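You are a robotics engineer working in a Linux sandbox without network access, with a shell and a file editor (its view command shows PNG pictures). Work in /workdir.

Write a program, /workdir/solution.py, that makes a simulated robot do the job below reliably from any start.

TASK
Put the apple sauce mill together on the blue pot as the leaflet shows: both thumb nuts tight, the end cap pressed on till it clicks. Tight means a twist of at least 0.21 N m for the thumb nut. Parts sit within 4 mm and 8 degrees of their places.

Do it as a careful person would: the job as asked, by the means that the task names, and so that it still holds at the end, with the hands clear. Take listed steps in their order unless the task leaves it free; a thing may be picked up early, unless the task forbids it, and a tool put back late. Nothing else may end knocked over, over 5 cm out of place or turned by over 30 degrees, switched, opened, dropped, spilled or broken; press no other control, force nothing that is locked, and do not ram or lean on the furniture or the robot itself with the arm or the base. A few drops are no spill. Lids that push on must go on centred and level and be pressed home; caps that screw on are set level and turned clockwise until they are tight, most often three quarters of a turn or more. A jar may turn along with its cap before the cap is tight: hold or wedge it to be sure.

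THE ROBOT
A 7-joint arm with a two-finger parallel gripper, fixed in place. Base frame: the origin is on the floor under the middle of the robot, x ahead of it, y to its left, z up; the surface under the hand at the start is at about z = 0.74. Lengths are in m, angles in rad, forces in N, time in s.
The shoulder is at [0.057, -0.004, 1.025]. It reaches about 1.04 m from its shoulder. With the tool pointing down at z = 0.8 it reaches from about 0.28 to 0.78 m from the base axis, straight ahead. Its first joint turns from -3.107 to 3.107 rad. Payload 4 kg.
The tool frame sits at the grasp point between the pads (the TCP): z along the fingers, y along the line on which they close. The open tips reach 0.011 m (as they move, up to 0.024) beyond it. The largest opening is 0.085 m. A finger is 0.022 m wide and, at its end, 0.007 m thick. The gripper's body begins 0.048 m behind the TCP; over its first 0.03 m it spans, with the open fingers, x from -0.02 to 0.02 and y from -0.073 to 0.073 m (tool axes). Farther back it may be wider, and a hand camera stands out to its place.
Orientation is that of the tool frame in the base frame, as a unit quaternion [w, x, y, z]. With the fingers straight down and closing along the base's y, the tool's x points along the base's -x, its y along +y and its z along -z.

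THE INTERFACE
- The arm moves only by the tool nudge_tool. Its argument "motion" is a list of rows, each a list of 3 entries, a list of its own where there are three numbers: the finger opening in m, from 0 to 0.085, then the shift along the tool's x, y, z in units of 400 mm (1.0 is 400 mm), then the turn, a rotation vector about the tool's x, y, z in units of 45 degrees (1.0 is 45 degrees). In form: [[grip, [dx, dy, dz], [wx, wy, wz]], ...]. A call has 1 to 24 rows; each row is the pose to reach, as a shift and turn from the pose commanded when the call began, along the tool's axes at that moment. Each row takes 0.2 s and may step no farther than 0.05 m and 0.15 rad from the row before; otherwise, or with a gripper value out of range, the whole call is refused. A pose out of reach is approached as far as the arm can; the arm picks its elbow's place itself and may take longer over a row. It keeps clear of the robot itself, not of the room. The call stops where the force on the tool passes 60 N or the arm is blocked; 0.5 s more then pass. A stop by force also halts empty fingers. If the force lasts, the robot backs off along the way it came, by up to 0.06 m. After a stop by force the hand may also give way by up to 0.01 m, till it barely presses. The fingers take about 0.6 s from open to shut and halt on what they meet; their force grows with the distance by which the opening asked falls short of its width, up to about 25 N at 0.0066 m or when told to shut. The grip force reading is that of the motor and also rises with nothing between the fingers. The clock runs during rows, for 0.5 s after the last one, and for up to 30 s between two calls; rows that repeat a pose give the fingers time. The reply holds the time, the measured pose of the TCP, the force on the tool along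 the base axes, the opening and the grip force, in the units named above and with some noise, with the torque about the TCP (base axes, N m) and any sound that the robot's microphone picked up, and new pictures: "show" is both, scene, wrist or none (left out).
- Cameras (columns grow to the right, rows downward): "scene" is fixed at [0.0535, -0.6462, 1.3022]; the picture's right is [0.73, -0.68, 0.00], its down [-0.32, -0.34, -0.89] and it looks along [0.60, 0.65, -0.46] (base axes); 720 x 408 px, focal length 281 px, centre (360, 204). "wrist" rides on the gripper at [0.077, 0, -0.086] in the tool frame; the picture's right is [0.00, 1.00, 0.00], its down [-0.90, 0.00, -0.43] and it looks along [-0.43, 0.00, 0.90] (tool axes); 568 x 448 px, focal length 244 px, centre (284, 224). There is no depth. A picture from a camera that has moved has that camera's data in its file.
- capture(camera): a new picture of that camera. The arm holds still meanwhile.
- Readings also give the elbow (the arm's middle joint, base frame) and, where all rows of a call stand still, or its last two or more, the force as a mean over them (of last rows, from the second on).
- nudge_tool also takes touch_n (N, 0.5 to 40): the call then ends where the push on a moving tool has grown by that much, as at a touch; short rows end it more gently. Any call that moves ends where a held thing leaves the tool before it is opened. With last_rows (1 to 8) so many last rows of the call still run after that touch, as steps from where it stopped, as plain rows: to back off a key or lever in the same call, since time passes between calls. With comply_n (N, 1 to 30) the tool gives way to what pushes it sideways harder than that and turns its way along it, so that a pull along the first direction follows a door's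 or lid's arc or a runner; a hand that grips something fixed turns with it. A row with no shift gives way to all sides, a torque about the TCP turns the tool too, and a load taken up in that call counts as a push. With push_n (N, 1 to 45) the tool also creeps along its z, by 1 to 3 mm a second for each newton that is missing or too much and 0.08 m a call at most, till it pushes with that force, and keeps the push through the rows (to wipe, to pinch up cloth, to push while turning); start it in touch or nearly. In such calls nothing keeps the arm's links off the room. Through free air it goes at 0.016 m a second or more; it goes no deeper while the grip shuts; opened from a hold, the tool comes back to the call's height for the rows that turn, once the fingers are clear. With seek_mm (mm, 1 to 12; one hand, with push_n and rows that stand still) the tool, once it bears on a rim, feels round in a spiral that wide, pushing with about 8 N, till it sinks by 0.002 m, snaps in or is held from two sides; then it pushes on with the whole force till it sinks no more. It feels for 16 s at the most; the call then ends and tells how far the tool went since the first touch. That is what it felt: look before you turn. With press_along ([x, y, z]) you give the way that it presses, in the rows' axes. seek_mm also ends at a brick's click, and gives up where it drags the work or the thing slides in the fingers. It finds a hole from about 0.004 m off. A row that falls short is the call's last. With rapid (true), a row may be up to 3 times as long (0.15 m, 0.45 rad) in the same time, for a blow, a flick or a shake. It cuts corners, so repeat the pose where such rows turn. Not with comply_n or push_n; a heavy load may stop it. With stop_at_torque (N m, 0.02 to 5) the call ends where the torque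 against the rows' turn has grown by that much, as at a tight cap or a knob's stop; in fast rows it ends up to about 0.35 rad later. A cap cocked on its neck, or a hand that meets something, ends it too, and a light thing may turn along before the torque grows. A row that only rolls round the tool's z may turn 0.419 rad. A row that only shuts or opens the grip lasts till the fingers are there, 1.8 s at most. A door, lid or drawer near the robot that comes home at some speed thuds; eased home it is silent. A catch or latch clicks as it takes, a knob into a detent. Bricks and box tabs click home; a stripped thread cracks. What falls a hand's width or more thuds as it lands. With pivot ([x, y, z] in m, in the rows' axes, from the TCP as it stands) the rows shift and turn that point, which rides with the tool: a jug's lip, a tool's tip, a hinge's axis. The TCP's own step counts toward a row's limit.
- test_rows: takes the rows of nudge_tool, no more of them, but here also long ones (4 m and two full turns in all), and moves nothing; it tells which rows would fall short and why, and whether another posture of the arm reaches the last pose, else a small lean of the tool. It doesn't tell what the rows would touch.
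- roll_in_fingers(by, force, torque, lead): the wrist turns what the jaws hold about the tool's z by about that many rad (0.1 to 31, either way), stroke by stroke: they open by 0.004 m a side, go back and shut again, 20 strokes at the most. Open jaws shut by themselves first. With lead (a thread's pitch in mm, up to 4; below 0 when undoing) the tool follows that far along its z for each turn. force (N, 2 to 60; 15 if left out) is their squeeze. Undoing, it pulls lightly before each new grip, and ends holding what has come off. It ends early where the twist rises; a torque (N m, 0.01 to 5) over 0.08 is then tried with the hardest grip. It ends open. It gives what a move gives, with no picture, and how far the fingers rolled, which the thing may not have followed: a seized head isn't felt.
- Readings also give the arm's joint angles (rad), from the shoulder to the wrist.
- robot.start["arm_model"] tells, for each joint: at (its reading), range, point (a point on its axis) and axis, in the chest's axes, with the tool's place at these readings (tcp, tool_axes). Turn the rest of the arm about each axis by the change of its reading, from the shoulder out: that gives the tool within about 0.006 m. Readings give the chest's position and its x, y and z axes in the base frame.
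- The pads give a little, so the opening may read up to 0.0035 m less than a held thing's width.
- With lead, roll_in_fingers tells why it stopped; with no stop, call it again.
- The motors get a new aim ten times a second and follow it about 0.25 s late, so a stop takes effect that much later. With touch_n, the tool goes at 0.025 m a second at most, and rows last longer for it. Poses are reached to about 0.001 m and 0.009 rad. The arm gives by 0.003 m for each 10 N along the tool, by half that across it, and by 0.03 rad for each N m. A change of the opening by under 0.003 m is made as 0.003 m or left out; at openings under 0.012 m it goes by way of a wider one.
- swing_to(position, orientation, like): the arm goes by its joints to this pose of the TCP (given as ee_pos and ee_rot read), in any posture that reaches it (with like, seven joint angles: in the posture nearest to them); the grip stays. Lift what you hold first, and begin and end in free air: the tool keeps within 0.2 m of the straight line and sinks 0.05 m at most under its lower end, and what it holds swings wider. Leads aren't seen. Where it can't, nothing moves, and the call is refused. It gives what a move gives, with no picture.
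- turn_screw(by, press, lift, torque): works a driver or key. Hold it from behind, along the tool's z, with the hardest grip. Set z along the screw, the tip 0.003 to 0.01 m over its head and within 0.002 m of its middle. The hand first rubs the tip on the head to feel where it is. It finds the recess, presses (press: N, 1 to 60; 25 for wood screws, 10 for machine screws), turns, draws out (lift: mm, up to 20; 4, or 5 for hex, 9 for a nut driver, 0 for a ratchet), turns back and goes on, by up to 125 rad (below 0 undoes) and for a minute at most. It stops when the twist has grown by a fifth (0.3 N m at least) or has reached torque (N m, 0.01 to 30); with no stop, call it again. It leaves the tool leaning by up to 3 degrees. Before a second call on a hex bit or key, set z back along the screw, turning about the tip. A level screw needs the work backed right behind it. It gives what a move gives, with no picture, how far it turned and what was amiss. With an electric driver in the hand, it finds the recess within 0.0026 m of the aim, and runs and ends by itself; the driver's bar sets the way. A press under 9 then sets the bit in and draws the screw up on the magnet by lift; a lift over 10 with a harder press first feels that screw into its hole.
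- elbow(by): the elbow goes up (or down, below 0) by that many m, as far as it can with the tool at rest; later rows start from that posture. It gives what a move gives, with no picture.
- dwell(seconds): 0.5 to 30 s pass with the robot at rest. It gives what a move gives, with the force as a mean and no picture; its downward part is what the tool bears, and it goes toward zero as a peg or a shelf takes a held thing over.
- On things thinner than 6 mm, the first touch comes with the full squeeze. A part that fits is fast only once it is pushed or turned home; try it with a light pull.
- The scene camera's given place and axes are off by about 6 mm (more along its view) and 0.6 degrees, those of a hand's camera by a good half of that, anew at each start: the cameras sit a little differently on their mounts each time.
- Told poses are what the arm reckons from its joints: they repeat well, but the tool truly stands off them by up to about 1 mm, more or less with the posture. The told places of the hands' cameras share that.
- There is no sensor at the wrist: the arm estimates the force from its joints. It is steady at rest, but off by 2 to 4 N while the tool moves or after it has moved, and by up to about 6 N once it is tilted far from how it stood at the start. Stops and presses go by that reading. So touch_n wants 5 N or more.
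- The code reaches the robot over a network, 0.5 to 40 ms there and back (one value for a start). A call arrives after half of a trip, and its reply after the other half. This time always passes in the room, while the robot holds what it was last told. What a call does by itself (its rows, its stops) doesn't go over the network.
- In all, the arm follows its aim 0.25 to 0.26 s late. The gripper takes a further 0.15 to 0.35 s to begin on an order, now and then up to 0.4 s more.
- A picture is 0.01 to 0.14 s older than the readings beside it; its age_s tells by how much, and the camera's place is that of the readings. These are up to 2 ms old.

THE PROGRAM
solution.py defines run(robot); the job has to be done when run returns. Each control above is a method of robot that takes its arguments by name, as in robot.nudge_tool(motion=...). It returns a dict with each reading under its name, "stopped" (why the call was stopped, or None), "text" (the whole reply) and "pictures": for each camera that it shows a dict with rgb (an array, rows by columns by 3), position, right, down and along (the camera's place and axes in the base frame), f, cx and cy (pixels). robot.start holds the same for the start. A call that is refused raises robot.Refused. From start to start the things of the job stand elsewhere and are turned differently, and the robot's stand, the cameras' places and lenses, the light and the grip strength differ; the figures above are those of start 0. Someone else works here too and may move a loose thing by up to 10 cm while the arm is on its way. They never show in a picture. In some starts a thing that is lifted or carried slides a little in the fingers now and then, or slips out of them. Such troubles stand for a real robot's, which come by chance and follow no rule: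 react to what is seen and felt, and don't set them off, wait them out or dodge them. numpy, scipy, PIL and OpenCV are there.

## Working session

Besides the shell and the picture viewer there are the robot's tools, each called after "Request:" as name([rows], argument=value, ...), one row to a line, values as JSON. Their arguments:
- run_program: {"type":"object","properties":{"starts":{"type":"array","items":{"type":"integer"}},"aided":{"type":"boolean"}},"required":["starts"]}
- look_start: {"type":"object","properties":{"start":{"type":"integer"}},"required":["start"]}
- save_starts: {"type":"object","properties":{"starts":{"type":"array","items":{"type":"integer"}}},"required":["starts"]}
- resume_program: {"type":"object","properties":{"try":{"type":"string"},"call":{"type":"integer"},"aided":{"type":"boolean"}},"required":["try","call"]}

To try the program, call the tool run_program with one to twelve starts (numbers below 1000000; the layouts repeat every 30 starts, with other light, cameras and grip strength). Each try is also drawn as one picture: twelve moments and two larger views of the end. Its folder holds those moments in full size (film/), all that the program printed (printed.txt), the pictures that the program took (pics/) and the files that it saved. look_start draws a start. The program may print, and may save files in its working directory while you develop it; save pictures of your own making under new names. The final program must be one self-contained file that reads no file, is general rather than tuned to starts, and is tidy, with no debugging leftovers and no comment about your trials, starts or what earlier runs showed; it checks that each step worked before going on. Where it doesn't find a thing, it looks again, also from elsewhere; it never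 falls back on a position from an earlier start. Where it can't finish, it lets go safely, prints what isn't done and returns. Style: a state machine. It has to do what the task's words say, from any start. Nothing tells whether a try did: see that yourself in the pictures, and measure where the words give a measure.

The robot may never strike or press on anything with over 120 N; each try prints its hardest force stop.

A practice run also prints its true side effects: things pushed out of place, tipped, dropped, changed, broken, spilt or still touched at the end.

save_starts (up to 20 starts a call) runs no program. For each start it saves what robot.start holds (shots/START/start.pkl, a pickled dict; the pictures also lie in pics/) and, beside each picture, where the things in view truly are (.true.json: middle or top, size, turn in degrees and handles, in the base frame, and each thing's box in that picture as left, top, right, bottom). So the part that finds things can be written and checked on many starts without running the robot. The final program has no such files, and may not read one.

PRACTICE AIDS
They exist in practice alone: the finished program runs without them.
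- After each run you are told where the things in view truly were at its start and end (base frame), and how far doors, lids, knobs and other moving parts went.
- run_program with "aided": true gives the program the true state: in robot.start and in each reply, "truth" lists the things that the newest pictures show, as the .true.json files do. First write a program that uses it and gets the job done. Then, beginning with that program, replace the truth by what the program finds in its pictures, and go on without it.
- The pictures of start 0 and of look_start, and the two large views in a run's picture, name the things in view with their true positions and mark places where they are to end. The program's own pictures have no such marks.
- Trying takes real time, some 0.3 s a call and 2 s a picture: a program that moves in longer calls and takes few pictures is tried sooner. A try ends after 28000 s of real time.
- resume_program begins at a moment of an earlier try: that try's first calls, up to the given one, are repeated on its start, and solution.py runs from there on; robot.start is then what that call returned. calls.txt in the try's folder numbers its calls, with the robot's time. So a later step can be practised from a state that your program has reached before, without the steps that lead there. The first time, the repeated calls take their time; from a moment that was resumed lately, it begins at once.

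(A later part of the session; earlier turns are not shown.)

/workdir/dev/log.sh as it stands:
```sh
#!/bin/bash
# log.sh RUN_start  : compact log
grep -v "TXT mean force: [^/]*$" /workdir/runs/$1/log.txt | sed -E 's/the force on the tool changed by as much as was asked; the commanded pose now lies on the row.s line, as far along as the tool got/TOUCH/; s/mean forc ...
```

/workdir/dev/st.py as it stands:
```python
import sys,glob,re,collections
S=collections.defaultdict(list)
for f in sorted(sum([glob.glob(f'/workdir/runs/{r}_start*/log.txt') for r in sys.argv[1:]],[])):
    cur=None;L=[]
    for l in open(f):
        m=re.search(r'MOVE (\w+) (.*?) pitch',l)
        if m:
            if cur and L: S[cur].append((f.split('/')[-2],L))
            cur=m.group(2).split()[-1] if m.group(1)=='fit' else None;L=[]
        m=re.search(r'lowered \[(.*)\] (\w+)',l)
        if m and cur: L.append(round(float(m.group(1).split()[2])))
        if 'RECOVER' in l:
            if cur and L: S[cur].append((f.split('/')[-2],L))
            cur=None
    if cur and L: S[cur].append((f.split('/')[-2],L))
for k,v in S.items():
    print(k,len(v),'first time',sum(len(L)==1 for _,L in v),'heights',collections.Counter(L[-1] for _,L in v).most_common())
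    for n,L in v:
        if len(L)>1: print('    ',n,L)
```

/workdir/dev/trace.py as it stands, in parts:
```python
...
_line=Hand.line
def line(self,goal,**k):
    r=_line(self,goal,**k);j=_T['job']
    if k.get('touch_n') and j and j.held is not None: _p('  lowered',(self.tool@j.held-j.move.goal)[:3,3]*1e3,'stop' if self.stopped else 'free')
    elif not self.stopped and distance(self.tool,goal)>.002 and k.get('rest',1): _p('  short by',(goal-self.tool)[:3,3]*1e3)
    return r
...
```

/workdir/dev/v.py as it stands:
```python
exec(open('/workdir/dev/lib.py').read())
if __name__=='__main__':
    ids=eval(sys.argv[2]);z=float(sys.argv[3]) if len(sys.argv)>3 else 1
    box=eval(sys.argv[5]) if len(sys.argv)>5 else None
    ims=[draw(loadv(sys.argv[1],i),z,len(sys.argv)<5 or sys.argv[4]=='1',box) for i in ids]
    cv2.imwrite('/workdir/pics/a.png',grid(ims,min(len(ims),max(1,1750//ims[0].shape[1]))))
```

Request:
run_program(starts=[4,22,24,2,3,5,11,38,40,43])

```text
start 4: the program crashed; ended at 553 s after 321 calls; force stops 0; side effects: mill rotor is still touched; picture: runs/026_start4/film.png
truly, at the start (base frame, m): mill pot middle [0.711, 0.232, 0.813], turned 98.0 degrees; mill hopper middle [0.725, 0.511, 0.773], turned -84.0 degrees; sieve disc middle [0.502, -0.049, 0.75], turned -120.0 degrees; mill rotor middle [0.554, -0.065, 0.781], turned 87.0 degrees; spacer sleeve middle [0.487, 0.528, 0.755], turned 126.0 degrees; bridge bar middle [0.515, 0.282, 0.745], turned -110.0 degrees; mill crank middle [0.571, -0.175, 0.761], turned 167.0 degrees; thumb nut middle [0.841, 0.312, 0.749], turned 128.0 degrees; thumb nut middle [0.594, 0.466, 0.749], turned 174.0 degrees; end cap middle [0.606, -0.01, 0.748], turned 21.0 degrees
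truly, at the end (base frame, m): mill pot middle [0.681, 0.207, 0.813], turned 96.0 degrees; mill hopper middle [0.681, 0.206, 0.832], turned -84.0 degrees; sieve disc middle [0.681, 0.207, 0.812], turned -132.0 degrees; mill rotor middle [0.491, -0.254, 0.962], turned 27.0 degrees; bridge bar middle [0.515, 0.282, 0.745], turned -110.0 degrees; mill crank middle [0.571, -0.175, 0.761], turned 167.0 degrees; thumb nut middle [0.841, 0.312, 0.749], turned 128.0 degrees; thumb nut middle [0.594, 0.466, 0.749], turned 174.0 degrees; caddy deck middle [0.665, -0.358, 0.754], turned -90.0 degrees; topping spoon middle [0.825, -0.24, 0.809], turned -90.0 degrees; topping spoon middle [0.825, -0.19, 0.809], turned -90.0 degrees; topping spoon middle [0.825, -0.29, 0.809], turned -90.0 degrees; topping spoon middle [0.825, -0.34, 0.809], turned -90.0 degrees; spoon block middle [0.825, -0.295, 0.755], turned -90.0 degrees; carrying handle middle [0.825, -0.396, 0.78], turned -90.0 degrees; rotor rest middle [0.765, -0.005, 0.756], turned -90.0 degrees
seat: stopped in row 9: the held thing left the tool; the commanded pose is now the measured one
seat: the hopper does not go in
carry: the held thing left the tool; the commanded pose is now the measured one
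Traceback (most recent call last):
  File "solution.py", line 964, in swing
    self.take(self.robot.swing_to(position=goal[:3, 3].tolist(), orientation=[w, x, y, z], like=joints.tolist()))
              ~~~~~~~~~~~~~~~~~~~^^^^^^^^^^^^^^^^^^^^^^^^^^^^^^^^^^^^^^^^^^^^^^^^^^^^^^^^^^^^^^^^^^^^^^^^^^^^^^^
Refused: it found no way there; nothing moved

During handling of the above exception, another exception occurred:

Traceback (most recent call last):
  File "solution.py", line 1983, in run
    Job(robot).run()
    ~~~~~~~~~~~~~~^^
  File "solution.py", line 1504, in run
    state = state()
  File "solution.py", line 2018, in g
    r=f(self,*a,**k)
  File "solution.py", line 1807, in carry
    self.cross(self.tool_goal(self.entry() + 0.012))
    ~~~~~~~~~~^^^^^^^^^^^^^^^^^^^^^^^^^^^^^^^^^^^^^^
  File "solution.py", line 1540, in cross
    if not hand.swing(T, joints):
           ~~~~~~~~~~^^^^^^^^^^^
  File "solution.py", line 2068, in swing
    n=_T["n"];r=_swing(self,goal,q)
                ~~~~~~^^^^^^^^^^^^^
  File "solution.py", line 961, in swing
    return self.swing(tool_for(middle), middle) and self.swing(goal, joints)
           ~~~~~~~~~~^^^^^^^^^^^^^^^^^^^^^^^^^^
  File "solution.py", line 2068, in swing
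    n=_T["n"];r=_swing(self,goal,q)
                ~~~~~~^^^^^^^^^^^^^
  File "solution.py", line 967, in swing
    return all(self.line(T, 0.03, 0.1, rest=0) for T in [*map(tool_for, stages[1:-1]), goal])
  File "solution.py", line 967, in <genexpr>
    return all(self.line(T, 0.03, 0.1, rest=0) for T in [*map(tool_for, stages[1:-1]), goal])
               ~~~~~~~~~^^^^^^^^^^^^^^^^^^^^^^
TypeError: line() takes 2 positional arguments but 4 were given

start 22: the program ran to its end; ended at 444 s after 264 calls; force stops 0; side effects: none; picture: runs/026_start22/film.png
truly, at the start (base frame, m): mill pot middle [0.74, 0.101, 0.813], turned -93.0 degrees; mill hopper middle [0.725, 0.375, 0.773], turned -90.0 degrees; sieve disc middle [0.626, -0.123, 0.75], turned -111.0 degrees; mill rotor middle [0.567, 0.084, 0.781], turned 110.0 degrees; spacer sleeve middle [0.496, 0.244, 0.755], turned -49.0 degrees; bridge bar middle [0.465, -0.04, 0.745], turned -120.0 degrees; mill crank middle [0.754, -0.211, 0.761], turned -131.0 degrees; thumb nut middle [0.565, 0.389, 0.749], turned -151.0 degrees; thumb nut middle [0.844, 0.261, 0.749], turned -43.0 degrees; end cap middle [0.558, -0.303, 0.748], turned -74.0 degrees
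truly, at the end (base frame, m): mill pot middle [0.705, 0.083, 0.813], turned -95.0 degrees; mill hopper middle [0.706, 0.083, 0.832], turned -95.0 degrees; sieve disc middle [0.705, 0.083, 0.812], turned -90.0 degrees; mill rotor middle [0.705, 0.082, 0.855], turned 85.0 degrees; bridge bar middle [0.704, 0.082, 0.87], turned -95.0 degrees; mill crank middle [0.701, 0.048, 0.899], turned -96.0 degrees; thumb nut middle [0.714, 0.187, 0.89], turned -180.0 degrees; thumb nut middle [0.696, -0.02, 0.89], turned -60.0 degrees; end cap middle [0.705, 0.081, 0.901], turned -37.0 degrees; rotor rest middle [0.765, -0.105, 0.756], turned -90.0 degrees; topping spoon middle [0.825, -0.29, 0.809], turned -90.0 degrees; topping spoon middle [0.825, -0.34, 0.809], turned -90.0 degrees; apple sauce mill leaflet middle [0.99, 0.101, 0.873], turned -89.0 degrees; topping spoon middle [0.825, -0.39, 0.809], turned -90.0 degrees; spoon block middle [0.825, -0.395, 0.755], turned -90.0 degrees
the mill is together, both nuts are tight and the cap has clicked

start 24: the program ran to its end; ended at 480 s after 286 calls; force stops 0; side effects: none; picture: runs/026_start24/film.png
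truly, at the start (base frame, m): mill pot middle [0.644, 0.01, 0.813], turned -99.0 degrees; mill hopper middle [0.642, 0.337, 0.773], turned 78.0 degrees; sieve disc middle [0.495, -0.218, 0.75], turned -90.0 degrees; mill rotor middle [0.39, -0.216, 0.787], turned -38.0 degrees; spacer sleeve middle [0.323, 0.219, 0.755], turned -105.0 degrees; bridge bar middle [0.496, -0.012, 0.745], turned -102.0 degrees; mill crank middle [0.57, -0.366, 0.761], turned 32.0 degrees; thumb nut middle [0.446, 0.151, 0.749], turned 66.0 degrees; thumb nut middle [0.366, 0.099, 0.749], turned 9.0 degrees; end cap middle [0.385, -0.025, 0.748], turned 97.0 degrees; rotor rest middle [0.665, -0.205, 0.756], turned -90.0 degrees
truly, at the end (base frame, m): mill pot middle [0.643, 0.01, 0.813], turned -99.0 degrees; mill hopper middle [0.643, 0.01, 0.832], turned 82.0 degrees; sieve disc middle [0.643, 0.01, 0.812], turned -53.0 degrees; mill rotor middle [0.644, 0.01, 0.855], turned 82.0 degrees; spacer sleeve middle [0.643, 0.01, 0.849], turned -149.0 degrees; bridge bar middle [0.644, 0.01, 0.87], turned -99.0 degrees; mill crank middle [0.648, 0.044, 0.899], turned 82.0 degrees; thumb nut middle [0.628, -0.093, 0.89], turned 41.0 degrees; thumb nut middle [0.659, 0.113, 0.89], turned 30.0 degrees; end cap middle [0.644, 0.011, 0.901], turned 111.0 degrees; rotor rest middle [0.665, -0.205, 0.756], turned -90.0 degrees; apple sauce mill leaflet middle [0.882, 0.083, 0.873], turned -90.0 degrees; topping spoon middle [0.725, -0.39, 0.809], turned -90.0 degrees; topping spoon middle [0.725, -0.44, 0.809], turned -90.0 degrees
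carry: the held thing left the tool; the commanded pose is now the measured one
the mill is together, both nuts are tight and the cap has clicked

start 2: the program ran to its end; ended at 555 s after 320 calls; force stops 0; side effects: none; picture: runs/026_start2/film.png
truly, at the start (base frame, m): mill pot middle [0.69, 0.099, 0.813], turned 139.0 degrees; mill hopper middle [0.651, 0.424, 0.773], turned -78.0 degrees; sieve disc middle [0.58, -0.105, 0.75], turned -90.0 degrees; mill rotor middle [0.658, -0.128, 0.781], turned -118.0 degrees; spacer sleeve middle [0.513, 0.453, 0.755], turned 20.0 degrees; bridge bar middle [0.383, 0.11, 0.745], turned 96.0 degrees; mill crank middle [0.666, -0.211, 0.761], turned 36.0 degrees; thumb nut middle [0.45, 0.161, 0.749], turned -79.0 degrees; thumb nut middle [0.455, 0.461, 0.749], turned -71.0 degrees; end cap middle [0.456, -0.159, 0.748], turned 41.0 degrees
truly, at the end (base frame, m): mill pot middle [0.659, 0.077, 0.813], turned 136.0 degrees; mill hopper middle [0.659, 0.076, 0.832], turned -44.0 degrees; sieve disc middle [0.659, 0.076, 0.812], turned -99.0 degrees; mill rotor middle [0.659, 0.076, 0.855], turned -45.0 degrees; spacer sleeve middle [0.659, 0.076, 0.849], turned -21.0 degrees; bridge bar middle [0.659, 0.076, 0.87], turned -44.0 degrees; mill crank middle [0.684, 0.052, 0.899], turned -43.0 degrees; thumb nut middle [0.584, 0.149, 0.89], turned -93.0 degrees; thumb nut middle [0.734, 0.005, 0.89], turned -115.0 degrees; end cap middle [0.66, 0.075, 0.901], turned 85.0 degrees; rotor rest middle [0.715, -0.105, 0.756], turned -90.0 degrees; topping spoon middle [0.775, -0.29, 0.809], turned -90.0 degrees; apple sauce mill leaflet middle [0.945, 0.016, 0.873], turned -91.0 degrees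; topping spoon middle [0.775, -0.34, 0.809], turned -90.0 degrees; topping spoon middle [0.775, -0.39, 0.809], turned -90.0 degrees; spoon block middle [0.775, -0.395, 0.755], turned -90.0 degrees
approach: the sleeve is not where it was
the mill is together, both nuts are tight and the cap has clicked

start 3: the program ran to its end; ended at 408 s after 246 calls; force stops 0; side effects: none; picture: runs/026_start3/film.png
truly, at the start (base frame, m): mill pot middle [0.697, 0.047, 0.813], turned -91.0 degrees; mill hopper middle [0.781, 0.427, 0.773], turned 11.0 degrees; sieve disc middle [0.471, -0.168, 0.75], turned -87.0 degrees; mill rotor middle [0.726, -0.241, 0.781], turned -157.0 degrees; spacer sleeve middle [0.606, 0.324, 0.755], turned -111.0 degrees; bridge bar middle [0.478, 0.043, 0.745], turned -143.0 degrees; mill crank middle [0.633, -0.316, 0.761], turned -83.0 degrees; thumb nut middle [0.49, 0.214, 0.749], turned -136.0 degrees; thumb nut middle [0.514, 0.389, 0.749], turned -105.0 degrees; end cap middle [0.615, -0.182, 0.748], turned 172.0 degrees
truly, at the end (base frame, m): mill pot middle [0.697, 0.047, 0.813], turned -91.0 degrees; mill hopper middle [0.698, 0.047, 0.832], turned -91.0 degrees; sieve disc middle [0.698, 0.047, 0.812], turned -82.0 degrees; mill rotor middle [0.698, 0.046, 0.855], turned -90.0 degrees; spacer sleeve middle [0.698, 0.046, 0.849], turned -136.0 degrees; bridge bar middle [0.698, 0.047, 0.87], turned -91.0 degrees; mill crank middle [0.698, 0.012, 0.899], turned -89.0 degrees; thumb nut middle [0.696, -0.057, 0.89], turned -171.0 degrees; thumb nut middle [0.699, 0.151, 0.89], turned -136.0 degrees; end cap middle [0.698, 0.046, 0.901], turned -169.0 degrees; rotor rest middle [0.751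, -0.159, 0.756], turned -64.0 degrees; apple sauce mill leaflet middle [0.965, 0.034, 0.873], turned -94.0 degrees; topping spoon middle [0.825, -0.34, 0.809], turned -90.0 degrees; topping spoon middle [0.825, -0.39, 0.809], turned -90.0 degrees
the mill is together, both nuts are tight and the cap has clicked

start 5: the program ran to its end; ended at 485 s after 286 calls; force stops 0; side effects: none; picture: runs/026_start5/film.png
truly, at the start (base frame, m): mill pot middle [0.757, 0.152, 0.813], turned -79.0 degrees; mill hopper middle [0.778, 0.448, 0.773], turned 95.0 degrees; sieve disc middle [0.619, -0.175, 0.75], turned 166.0 degrees; mill rotor middle [0.628, -0.215, 0.79], turned -12.0 degrees; spacer sleeve middle [0.578, 0.389, 0.755], turned 138.0 degrees; bridge bar middle [0.508, 0.167, 0.745], turned 71.0 degrees; mill crank middle [0.698, -0.034, 0.761], turned -18.0 degrees; thumb nut middle [0.485, 0.351, 0.749], turned 33.0 degrees; thumb nut middle [0.614, 0.036, 0.749], turned -40.0 degrees; end cap middle [0.72, -0.106, 0.748], turned 95.0 degrees
truly, at the end (base frame, m): mill pot middle [0.716, 0.116, 0.813], turned -82.0 degrees; mill hopper middle [0.717, 0.116, 0.832], turned 98.0 degrees; sieve disc middle [0.717, 0.116, 0.812], turned 159.0 degrees; mill rotor middle [0.716, 0.117, 0.855], turned 97.0 degrees; spacer sleeve middle [0.717, 0.116, 0.849], turned 117.0 degrees; bridge bar middle [0.716, 0.116, 0.87], turned 98.0 degrees; mill crank middle [0.713, 0.151, 0.899], turned 96.0 degrees; thumb nut middle [0.731, 0.013, 0.89], turned -11.0 degrees; thumb nut middle [0.702, 0.219, 0.89], turned -34.0 degrees; end cap middle [0.716, 0.118, 0.901], turned 121.0 degrees; rotor rest middle [0.815, -0.105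, 0.756], turned -90.0 degrees; topping spoon middle [0.875, -0.29, 0.809], turned -90.0 degrees; topping spoon middle [0.875, -0.34, 0.809], turned -90.0 degrees
the mill is together, both nuts are tight and the cap has clicked

start 11: the program ran to its end; ended at 583 s after 333 calls; force stops 0; side effects: none; picture: runs/026_start11/film.png
truly, at the start (base frame, m): mill pot middle [0.734, 0.012, 0.813], turned -95.0 degrees; mill hopper middle [0.753, 0.307, 0.773], turned -91.0 degrees; sieve disc middle [0.617, -0.253, 0.75], turned -179.0 degrees; mill rotor middle [0.718, -0.291, 0.787], turned -81.0 degrees; spacer sleeve middle [0.52, 0.129, 0.755], turned 65.0 degrees; bridge bar middle [0.466, -0.098, 0.745], turned -56.0 degrees; mill crank middle [0.527, -0.382, 0.761], turned 46.0 degrees; thumb nut middle [0.546, 0.068, 0.749], turned -53.0 degrees; thumb nut middle [0.597, 0.009, 0.749], turned 51.0 degrees; end cap middle [0.885, -0.36, 0.748], turned -90.0 degrees
truly, at the end (base frame, m): mill pot middle [0.717, 0.005, 0.813], turned -97.0 degrees; mill hopper middle [0.717, 0.004, 0.832], turned -97.0 degrees; sieve disc middle [0.717, 0.004, 0.812], turned -148.0 degrees; mill rotor middle [0.717, 0.004, 0.855], turned -97.0 degrees; spacer sleeve middle [0.718, 0.004, 0.849], turned 50.0 degrees; bridge bar middle [0.717, 0.004, 0.87], turned -97.0 degrees; mill crank middle [0.721, 0.038, 0.899], turned 83.0 degrees; thumb nut middle [0.73, 0.108, 0.89], turned -61.0 degrees; thumb nut middle [0.705, -0.099, 0.89], turned 48.0 degrees; end cap middle [0.718, 0.005, 0.901], turned -74.0 degrees; rotor rest middle [0.792, -0.223, 0.756], turned -109.0 degrees; apple sauce mill leaflet middle [0.988, 0.064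, 0.873], turned -88.0 degrees; topping spoon middle [0.825, -0.39, 0.809], turned -90.0 degrees
approach: the second nut is not where it was
the mill is together, both nuts are tight and the cap has clicked

start 38: the program ran to its end; ended at 406 s after 250 calls; force stops 0; side effects: none; picture: runs/026_start38/film.png
truly, at the start (base frame, m): mill pot middle [0.636, 0.106, 0.813], turned -73.0 degrees; mill hopper middle [0.693, 0.461, 0.773], turned 89.0 degrees; sieve disc middle [0.368, 0.061, 0.75], turned -59.0 degrees; mill rotor middle [0.393, -0.149, 0.787], turned 30.0 degrees; spacer sleeve middle [0.409, 0.329, 0.755], turned 110.0 degrees; bridge bar middle [0.486, 0.045, 0.745], turned -89.0 degrees; mill crank middle [0.391, -0.264, 0.761], turned 114.0 degrees; thumb nut middle [0.633, 0.305, 0.749], turned -98.0 degrees; thumb nut middle [0.48, 0.3, 0.749], turned 123.0 degrees; end cap middle [0.593, -0.155, 0.748], turned -63.0 degrees
truly, at the end (base frame, m): mill pot middle [0.636, 0.106, 0.813], turned -73.0 degrees; mill hopper middle [0.637, 0.105, 0.832], turned 107.0 degrees; sieve disc middle [0.636, 0.105, 0.812], turned -63.0 degrees; mill rotor middle [0.635, 0.106, 0.855], turned 107.0 degrees; spacer sleeve middle [0.636, 0.106, 0.849], turned 77.0 degrees; bridge bar middle [0.635, 0.105, 0.87], turned -73.0 degrees; mill crank middle [0.625, 0.139, 0.899], turned 107.0 degrees; thumb nut middle [0.606, 0.205, 0.89], turned -109.0 degrees; thumb nut middle [0.666, 0.006, 0.89], turned 94.0 degrees; end cap middle [0.635, 0.107, 0.901], turned -36.0 degrees; rotor rest middle [0.665, -0.105, 0.756], turned -90.0 degrees; topping spoon middle [0.725, -0.29, 0.809], turned -90.0 degrees; apple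 sauce mill leaflet middle [0.879, 0.09, 0.873], turned -89.0 degrees; topping spoon middle [0.725, -0.34, 0.809], turned -90.0 degrees; topping spoon middle [0.725, -0.39, 0.809], turned -90.0 degrees; spoon block middle [0.725, -0.395, 0.755], turned -90.0 degrees
the mill is together, both nuts are tight and the cap has clicked

start 40: the program ran to its end; ended at 516 s after 309 calls; force stops 0; side effects: none; picture: runs/026_start40/film.png
truly, at the start (base frame, m): mill pot middle [0.576, 0.083, 0.813], turned -90.0 degrees; mill hopper middle [0.736, 0.458, 0.773], turned -85.0 degrees; sieve disc middle [0.459, -0.202, 0.75], turned -141.0 degrees; mill rotor middle [0.724, 0.135, 0.787], turned 94.0 degrees; spacer sleeve middle [0.419, 0.384, 0.755], turned 149.0 degrees; bridge bar middle [0.415, 0.159, 0.745], turned -117.0 degrees; mill crank middle [0.736, -0.205, 0.761], turned 21.0 degrees; thumb nut middle [0.473, 0.345, 0.749], turned 159.0 degrees; thumb nut middle [0.586, 0.335, 0.749], turned -97.0 degrees; end cap middle [0.565, -0.175, 0.748], turned 177.0 degrees; rotor rest middle [0.665, -0.105, 0.756], turned -90.0 degrees; topping spoon middle [0.725, -0.29, 0.809], turned -90.0 degrees
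truly, at the end (base frame, m): mill pot middle [0.576, 0.083, 0.813], turned -90.0 degrees; mill hopper middle [0.576, 0.083, 0.832], turned -90.0 degrees; sieve disc middle [0.577, 0.083, 0.812], turned -84.0 degrees; mill rotor middle [0.577, 0.084, 0.855], turned 91.0 degrees; bridge bar middle [0.577, 0.083, 0.87], turned -90.0 degrees; mill crank middle [0.575, 0.118, 0.899], turned 93.0 degrees; thumb nut middle [0.576, 0.187, 0.89], turned 133.0 degrees; thumb nut middle [0.575, -0.021, 0.89], turned -130.0 degrees; rotor rest middle [0.665, -0.105, 0.756], turned -90.0 degrees; topping spoon middle [0.725, -0.29, 0.809], turned -90.0 degrees; apple sauce mill leaflet middle [0.879, 0.089, 0.873], turned -87.0 degrees; topping spoon middle [0.725, -0.34, 0.809], turned -90.0 degrees; topping spoon middle [0.725, -0.39, 0.809], turned -90.0 degrees; spoon block middle [0.725, -0.395, 0.755], turned -90.0 degrees; topping spoon middle [0.725, -0.44, 0.809], turned -90.0 degrees
grasp: stopped in row 5: the held thing left the tool; the commanded pose is now the measured one
the mill is together, both nuts are tight and the cap has clicked

start 43: the program ran to its end; ended at 387 s after 239 calls; force stops 0; side effects: none; picture: runs/026_start43/film.png
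truly, at the start (base frame, m): mill pot middle [0.627, 0.231, 0.813], turned -78.0 degrees; mill hopper middle [0.645, 0.548, 0.773], turned -105.0 degrees; sieve disc middle [0.561, 0.021, 0.75], turned -92.0 degrees; mill rotor middle [0.602, -0.13, 0.787], turned -133.0 degrees; spacer sleeve middle [0.356, 0.534, 0.755], turned -165.0 degrees; bridge bar middle [0.432, 0.127, 0.745], turned -99.0 degrees; mill crank middle [0.765, -0.093, 0.761], turned -165.0 degrees; thumb nut middle [0.447, 0.417, 0.749], turned 23.0 degrees; thumb nut middle [0.484, 0.544, 0.749], turned 20.0 degrees; end cap middle [0.493, -0.093, 0.748], turned -102.0 degrees; rotor rest middle [0.665, -0.005, 0.756], turned -90.0 degrees; topping spoon middle [0.725, -0.19, 0.809], turned -90.0 degrees; apple sauce mill leaflet middle [0.848, 0.17, 0.873], turned -88.0 degrees
truly, at the end (base frame, m): mill pot middle [0.626, 0.231, 0.813], turned -78.0 degrees; mill hopper middle [0.626, 0.23, 0.832], turned -78.0 degrees; sieve disc middle [0.626, 0.231, 0.812], turned -70.0 degrees; mill rotor middle [0.626, 0.231, 0.855], turned -79.0 degrees; spacer sleeve middle [0.626, 0.23, 0.849], turned 157.0 degrees; bridge bar middle [0.626, 0.231, 0.87], turned -78.0 degrees; mill crank middle [0.632, 0.197, 0.899], turned -80.0 degrees; thumb nut middle [0.648, 0.129, 0.89], turned -9.0 degrees; thumb nut middle [0.605, 0.333, 0.89], turned 8.0 degrees; topping spoon middle [0.725, -0.19, 0.809], turned -90.0 degrees; rotor rest middle [0.665, -0.005, 0.756], turned -90.0 degrees; topping spoon middle [0.725, -0.24, 0.809], turned -90.0 degrees; topping spoon middle [0.725, -0.29, 0.809], turned -90.0 degrees; spoon block middle [0.725, -0.295, 0.755], turned -90.0 degrees; topping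 spoon middle [0.725, -0.34, 0.809], turned -90.0 degrees; apple sauce mill leaflet middle [0.851, 0.171, 0.873], turned -87.0 degrees
the mill is together, both nuts are tight and the cap has clicked
```

```bash
cd /workdir && sed -i 's/^def line(self,goal,\*\*k):/def line(self,goal,*a,**k):/; s/r=_line(self,goal,\*\*k)/r=_line(self,goal,*a,**k)/' dev/trace.py && dev/log.sh 026_start4 190 | grep -v "search\|conf \|SURVEY\|EXAMINE" | sed -n 1,140p; python dev/st.py 026
```

```text
[50 #31] mount [1.3 -0.9 -0.1 0.9 -4. 0.7] 0.76
[50 #31] mill v 10 [1.4 0.6 0.1] share 0.72
[50 #31] mill v 10 [-0. -0. -0.] share 0.72
[50 #31] found {'pot': [709, 231, 740], 'hopper': [723, 510, 740], 'bar': [513, 281, 740], 'sleeve': [486, 526, 740], 'cap': [604, -11, 740], 'first nut': [839, 311, 740], 'second nut': [593
[88 #34] MOVE drag pot pitch 0 cost 1.3 lean 0>0 from [708.9 230.9 740. ] to [677.4 206.2 740. ]
[88 #34] APPROACH pot
[106 #40] mill v 12 [-0.3 0.2 -0. ] share 0.79
[107 #42] mill v 13 [0.2 0.2 0. ] share 0.76
[112 #44] DRAG 
[114 #45] short by [-1.5 -2.2 0.1]
[117 #47] short by [1.6 2.7 -0.3]
[146 #60] mill v 17 [0.2 -1.7 -2. ] share 0.78
[146 #60] mill v 17 [-0. -0. 0.] share 0.78
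[146 #60] MOVE fit hopper pitch 0 cost 0.3 lean 0>0 from [723.4 510. 740. ] to [679.1 206.8 799. ]
[146 #60] APPROACH hopper
[165 #70] held v 20 [-1.1 1. 1.2 -1.2 0.1 0.9] share 0.69 w3.2
[172 #74] held v 21 [-4. 0.9 2.5 -1.1 -0.1 2.6] share 0.69 w2.5
[172 #74] mill v 21 [-0.2 0.2 -0. ] share 0.69
[175 #75] DROP hopper [648.8 129.3 903.2] from pot 83
[175 #75] TXT stopped in row 9: the held thing left the tool; the commanded pose is now the measured one | z903.2 F [-1.4 -0.5 -0.1] w0.0
[175 #75] >>> seat: stopped in row 9: the held thing left the tool; the commanded pose is now the measured one
[175 #75] RECOVER 
[203 #96] mill v 27 [0.1 0.2 0. ] share 0.34
[229 #108] found {'pot': [679, 207, 740], 'bar': [513, 281, 740], 'sleeve': [485, 526, 740], 'cap': [604, -11, 740], 'first nut': [839, 311, 740], 'second nut': [592, 465, 740], 'crank': [60
[229 #108] MOVE fit hopper pitch 0 cost 0.9 lean 15>0 from [679.5 211.4 806.3] to [679. 207.1 799. ]
[229 #108] APPROACH hopper
[255 #118] held v 34 [0. 0.2 0. -0.9 0.4 -2.5] share 0.51 w4.0
[260 #122] held v 35 [0.1 1.4 -0.6 -1.2 0.1 -4.1] share 0.68 w4.0
[260 #122] mill v 35 [-0.3 -0.2 0. ] share 0.72
[263 #124] held v 36 [-0. 0.2 0.8 -0.7 0.5 -2.3] share 0.49 w4.0
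[263 #124] mill v 36 [0. 0. 0.] share 0.67
[266 #126] TXT stopped in row 6: TOUCH | z874.6 F [-2. -0.3 -2.7] w4.0
[266 #126] lowered [1.7 3.9 19.2] stop
[267 #128] held v 37 [-0.2 0.1 1.1 -0.6 0.4 -2.3] share 0.50 w4.0
[267 #128] mill v 37 [-0.1 0.2 0. ] share 0.67
[270 #130] TXT stopped in row 4: TOUCH | z878.5 F [-1.7 0.8 -3.1] w4.0
[270 #130] lowered [0. 1. 21.4] stop
[271 #132] held v 38 [-0.1 0.2 0.9 -0.6 0.3 -2.4] share 0.50 w4.0
[271 #132] mill v 38 [0.3 -0. 0. ] share 0.68
[274 #134] TXT stopped in row 3: TOUCH | z881.3 F [-3.8 -1.4 -3.1] w4.0
[274 #134] lowered [-0. 0.7 23.2] stop
[275 #136] held v 39 [-0.1 -0. 1. -0.6 0.4 -2.2] share 0.49 w4.0
[275 #136] mill v 39 [-0.1 -0.2 0. ] share 0.68
[278 #138] TXT stopped in row 5: TOUCH | z875.1 F [-0.9 0.4 -3.2] w4.0
[278 #138] lowered [0.7 2.3 19.4] stop
[279 #140] held v 40 [-0.2 0.1 1.2 -0.6 0.3 -2.3] share 0.49 w4.0
[279 #140] mill v 40 [-0. -0.1 0. ] share 0.69
[282 #142] TXT stopped in row 5: TOUCH | z876.7 F [-0.8 0. -2.9] w4.0
[282 #142] lowered [0.5 2.5 20.1] stop
[283 #144] held v 41 [-0.1 0.1 1. -0.6 0.2 -2.3] share 0.49 w4.0
[283 #144] mill v 41 [-0. -0.1 0. ] share 0.68
[286 #146] TXT stopped in row 4: TOUCH | z876.9 F [0. 0. -3.6] w4.0
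[286 #146] lowered [0.2 2.2 20.5] stop
[287 #148] held v 42 [-0.1 0.1 0.9 -0.7 0.1 -2.4] share 0.49 w4.0
[287 #148] mill v 42 [0. -0.1 0. ] share 0.67
[290 #150] TXT stopped in row 5: TOUCH | z877.2 F [-0.6 0.1 -1.1] w4.4
[290 #150] lowered [1.1 2.6 20.5] stop
[291 #152] held v 43 [-0.2 0.1 1.2 -0.5 0.2 -2.4] share 0.50 w4.0
[291 #152] mill v 43 [0.1 0. 0. ] share 0.69
[294 #154] TXT stopped in row 5: TOUCH | z877.5 F [-1.9 0.9 -1.8] w4.4
[294 #154] lowered [1.3 1.8 20.4] stop
[295 #156] held v 44 [-0.2 0.1 1.2 -0.5 0.1 -2.4] share 0.50 w4.0
[295 #156] mill v 44 [-0.1 -0. 0. ] share 0.69
[297 #158] TXT stopped in row 3: TOUCH | z882.4 F [-1.1 0.2 -2.7] w4.0
[297 #158] lowered [2.5 2.3 23.5] stop
[298 #160] held v 45 [-0.2 0.1 1.1 -0.6 0.1 -2.3] share 0.50 w4.0
[298 #160] mill v 45 [0.1 0. 0. ] share 0.69
[301 #162] TXT stopped in row 3: TOUCH | z882.0 F [-1.9 0.4 -3.3] w4.0
[301 #162] lowered [-0.1 -1.1 23.4] stop
[302 #164] held v 46 [-0.2 0.1 1.1 -0.6 0.2 -2.3] share 0.49 w4.0
[302 #164] mill v 46 [-0.2 -0.1 0. ] share 0.69
[305 #166] TXT stopped in row 3: TOUCH | z882.8 F [-1.6 -0.6 -3.1] w4.0
[305 #166] lowered [2. -0.7 23.8] stop
[306 #168] held v 47 [-0.3 0. 1.2 -0.6 0.3 -2.2] share 0.50 w4.0
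[306 #168] mill v 47 [0. -0.2 0. ] share 0.68
[308 #170] TXT stopped in row 3: TOUCH | z882.3 F [0. 0.2 -2.7] w4.0
[308 #170] lowered [-1.1 2.7 23.5] stop
[309 #171] >>> seat: the hopper does not go in
[309 #171] RECOVER 
[313 #174] SET_DOWN 
[313 #175] held v 48 [0.1 0. 0.4 -0.9 0.2 -2.3] share 0.50 w4.0
[317 #177] TXT stopped in row 9: TOUCH | z875.2 F [-1. 0.4 -2. ] w4.0
[317 #177] lowered [1.5 0.9 6.2] stop
[346 #199] mill v 55 [0.1 0.3 0. ] share 0.36
[346 #199] found {'pot': [679, 207, 740], 'hopper': [676, 213, 809, 19], 'bar': [513, 281, 740], 'sleeve': [485, 526, 740], 'cap': [604, -11, 740], 'first nut': [839, 311, 740], 'second nut'
[346 #199] MOVE fit hopper pitch 0 cost 0.3 lean 19>0 from [676.5 212.7 809.2] to [678.8 206.7 799. ]
[346 #199] APPROACH hopper
[367 #209] held v 58 [0.3 1. -0.5 -1.1 -0.2 -0. ] share 0.69 w3.6
[371 #213] held v 59 [0.3 1. -0.7 -1.2 -0.2 -0.1] share 0.65 w3.6
[371 #213] mill v 59 [-0.3 -0.1 0. ] share 0.72
[374 #215] held v 60 [0.3 1. -0.5 -1.2 -0.2 -0.2] share 0.67 w3.6
[374 #215] mill v 60 [0.1 0.1 0. ] share 0.73
[377 #217] TXT stopped in row 9: TOUCH | z856.5 F [-2.2 -0.6 -2.6] w3.6
[377 #217] lowered [2.1 -0. -0.9] stop
[380 #220] seated hopper v 61 [0.8 -0.5 -0.2] rel [0.6 0.7] share 0.66
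[380 #220] >>> the hopper is in place
[380 #220] MOVE park rotor pitch 16 cost 1.9 lean 38>0 from [524. -55.9 744.6] to [485.6 -300. 740. ]
[380 #220] APPROACH rotor
[394 #230] held v 64 [-0.4 0.3 0.2 0.3 -0.2 0. ] share 0.68 w10.1
[404 #235] SET_DOWN 
[404 #236] held v 65 [-0.4 0.2 0.4 0.2 -0. 0.2] share 0.72 w10.1
[408 #238] TXT stopped in row 10: TOUCH | z810.5 F [-0.8 1.1 -0.1] w10.1
[408 #238] lowered [1. -0.8 -1. ] stop
[411 #241] MOVE fit disc pitch 0 cost 0.4 lean 0>0 from [499.5 -49.7 740. ] to [678.6 206.7 802. ]
[411 #241] APPROACH disc
[424 #251] held v 69 [0.1 0.2 0.5 -0. -0.2 -0.1] share 0.67 w20.3
[430 #255] held v 70 [0.2 0.1 0.4 -0. -0.1 -0.1] share 0.69 w20.3
[430 #255] mill v 70 [0.3 -0.6 -0. ] share 0.74
[433 #257] held v 71 [0.2 0.2 0.3 -0. -0.2 -0. ] share 0.70 w20.3
[433 #257] mill v 71 [0.1 -0. -0.3] share 0.76
[436 #259] TXT stopped in row 6: TOUCH | z831.2 F [-0.3 0.6 -0.8] w20.3
[436 #259] lowered [1.1 0.1 0.1] stop
[439 #262] seated disc v 72 [0.4 -0.3 0. ] rel [0.4 0.3] share 0.69
[439 #262] >>> the disc is in place
[439 #262] MOVE fit rotor pitch 0 cost 0.2 lean 0>0 from [486.8 -300.9 738.7] to [679.3 205.8 807. ]
[439 #262] APPROACH rotor
[452 #272] held v 75 [-0.1 0.2 0.1 0.2 0.5 1. ] share 0.65 w10.1
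[457 #274] DROP rotor [683.3 49.5 993.4] from pot 157
[457 #274] TXT heard: thud / stopped: the held thing left the tool; the commanded pose is now the measured one | z993.4 F [-1.2 6.5 -1.5] w0.0
[457 #274] >>> carry: the held thing left the tool; the commanded pose is now the measured one
[457 #274] RECOVER 
[483 #294] mill v 81 [-0.1 -0.2 0.3] share 0.62
[483 #294] mill v 81 [-0.7 0.7 0.2] share 0.62
[483 #294] found {'pot': [679, 206, 740], 'bar': [513, 281, 740], 'sleeve': [485, 526, 740], 'first nut': [839, 311, 740], 'second nut': [593, 465, 740], 'crank': [600, -183, 740], 'cap': [1
[521 #306] MOVE park rotor pitch -60 cost 2.6 lean 105>0 from [622.7 16.1 767. ] to [605.6 0. 740. ]
[521 #306] APPROACH rotor
[548 #319] held v 88 [-0.6 0.2 0.1 0. -0.5 -0.2] share 0.61 w10.1
hopper 11 first time 9 heights [(-1, 6), (0, 3), (-2, 1), (24, 1)]
     026_start11 [-2, -2]
     026_start4 [19, 21, 23, 19, 20, 20, 20, 20, 24, 23, 24, 24]
disc 10 first time 10 heights [(0, 9), (-1, 1)]
rotor 9 first time 9 heights [(0, 6), (-1, 3)]
sleeve 9 first time 9 heights [(0, 7), (-1, 1), (1, 1)]
bar 9 first time 9 heights [(-1, 7), (3, 1), (-2, 1)]
nut 18 first time 18 heights [(0, 13), (-1, 3), (1, 2)]
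crank 9 first time 8 heights [(0, 4), (2, 3), (1, 2)]
     026_start3 [13, 1]
cap 9 first time 9 heights [(2, 5), (3, 2), (4, 1), (1, 1)]
```

```bash
cd /workdir && export OMP_NUM_THREADS=1 && dev/log.sh 026_start4 330 | sed -n '/^\[483/,$p' | head -60; python dev/v.py 026_start4 '[31,35,36,78,79,80]' 1 1
```

```text
[483 #294] search hopper 0.54 [679.5 205.3 797.7] lean 0 yaw -84
[483 #294] mill v 81 [-0.1 -0.2 0.3] share 0.62
[483 #294] mill v 81 [-0.7 0.7 0.2] share 0.62
[483 #294] conf bar v 81 [0.1 -0.1 0. 0. 0. 0. ] sure 0.83
[483 #294] conf sleeve v 81 [-0. -0.1 0. 0. 0. 0. ] sure 0.69
[483 #294] conf cap v 81 [-3.8 0.7 0. 0. 0. 0. ] sure 0.00
[483 #294] conf nut v 81 [0.1 -0. 0. 0. 0. 0. ] sure 0.70
[483 #294] conf nut v 81 [0.1 -0.1 0. 0. 0. 0. ] sure 0.70
[483 #294] conf crank v 81 [0.2 0. 0. 0. 0. -0.1] sure 0.58
[483 #294] search cap 0.32 [582.5 -5. 740. ] lean 0 yaw 0
[483 #294] search cap 0.32 [582.5 -5. 740. ] lean 0 yaw 0
[483 #294] search cap 0.34 [953.3 331.8 749.4] lean 90 yaw -161
[483 #294] search cap 0.19 [581.7 -6.2 756. ] lean 180 yaw 0
[483 #294] search cap 0.56 [1005.9 302.8 756.2] lean 60 yaw 21
[483 #294] search rotor 0.27 [601.9 -620.1 727.8] lean 7 yaw -43
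[483 #294] search rotor 0.26 [624.6 -616.1 750.6] lean 33 yaw -170
[483 #294] search rotor 0.51 [622.5 15.9 767.8] lean 106 yaw -117
[483 #294] search rotor 0.50 [622.6 16.2 767.2] lean 105 yaw -116
[483 #294] found {'pot': [679, 206, 740], 'bar': [513, 281, 740], 'sleeve': [485, 526, 740], 'first nut': [839, 311, 740], 'second nut': [593, 465, 740], 'crank': [600, -183, 740], 'cap': [1006, 303, 756, 60], 'rotor': [622, 16, 768, 106]} cpu 10
[483 #294] EXAMINE 
[521 #306] conf rotor v 85 [0.2 0.3 -0.7 0.8 0.3 0. ] sure 0.48
[521 #306] search rotor 0.13 [621.2 59.1 734.7] lean 12 yaw -131
[521 #306] search rotor 0.17 [578.8 24. 738.6] lean 42 yaw -22
[521 #306] search rotor 0.48 [622.7 16.1 767. ] lean 105 yaw -117
[521 #306] search rotor 0.48 [622.7 16.2 767.1] lean 105 yaw -117
[521 #306] EXAMINE 
[521 #306] MOVE park rotor pitch -60 cost 2.6 lean 105>0 from [622.7 16.1 767. ] to [605.6 0. 740. ]
[521 #306] APPROACH rotor
[540 #313] conf rotor v 86 [-0.3 0.1 -0.3 -0.8 -0.6 -0.5] sure 0.43
[542 #315] conf rotor v 87 [-0. 0. -0.4 0.7 0.4 0.1] sure 0.51
[548 #319] held v 88 [-0.6 0.2 0.1 0. -0.5 -0.2] share 0.61 w10.1
```

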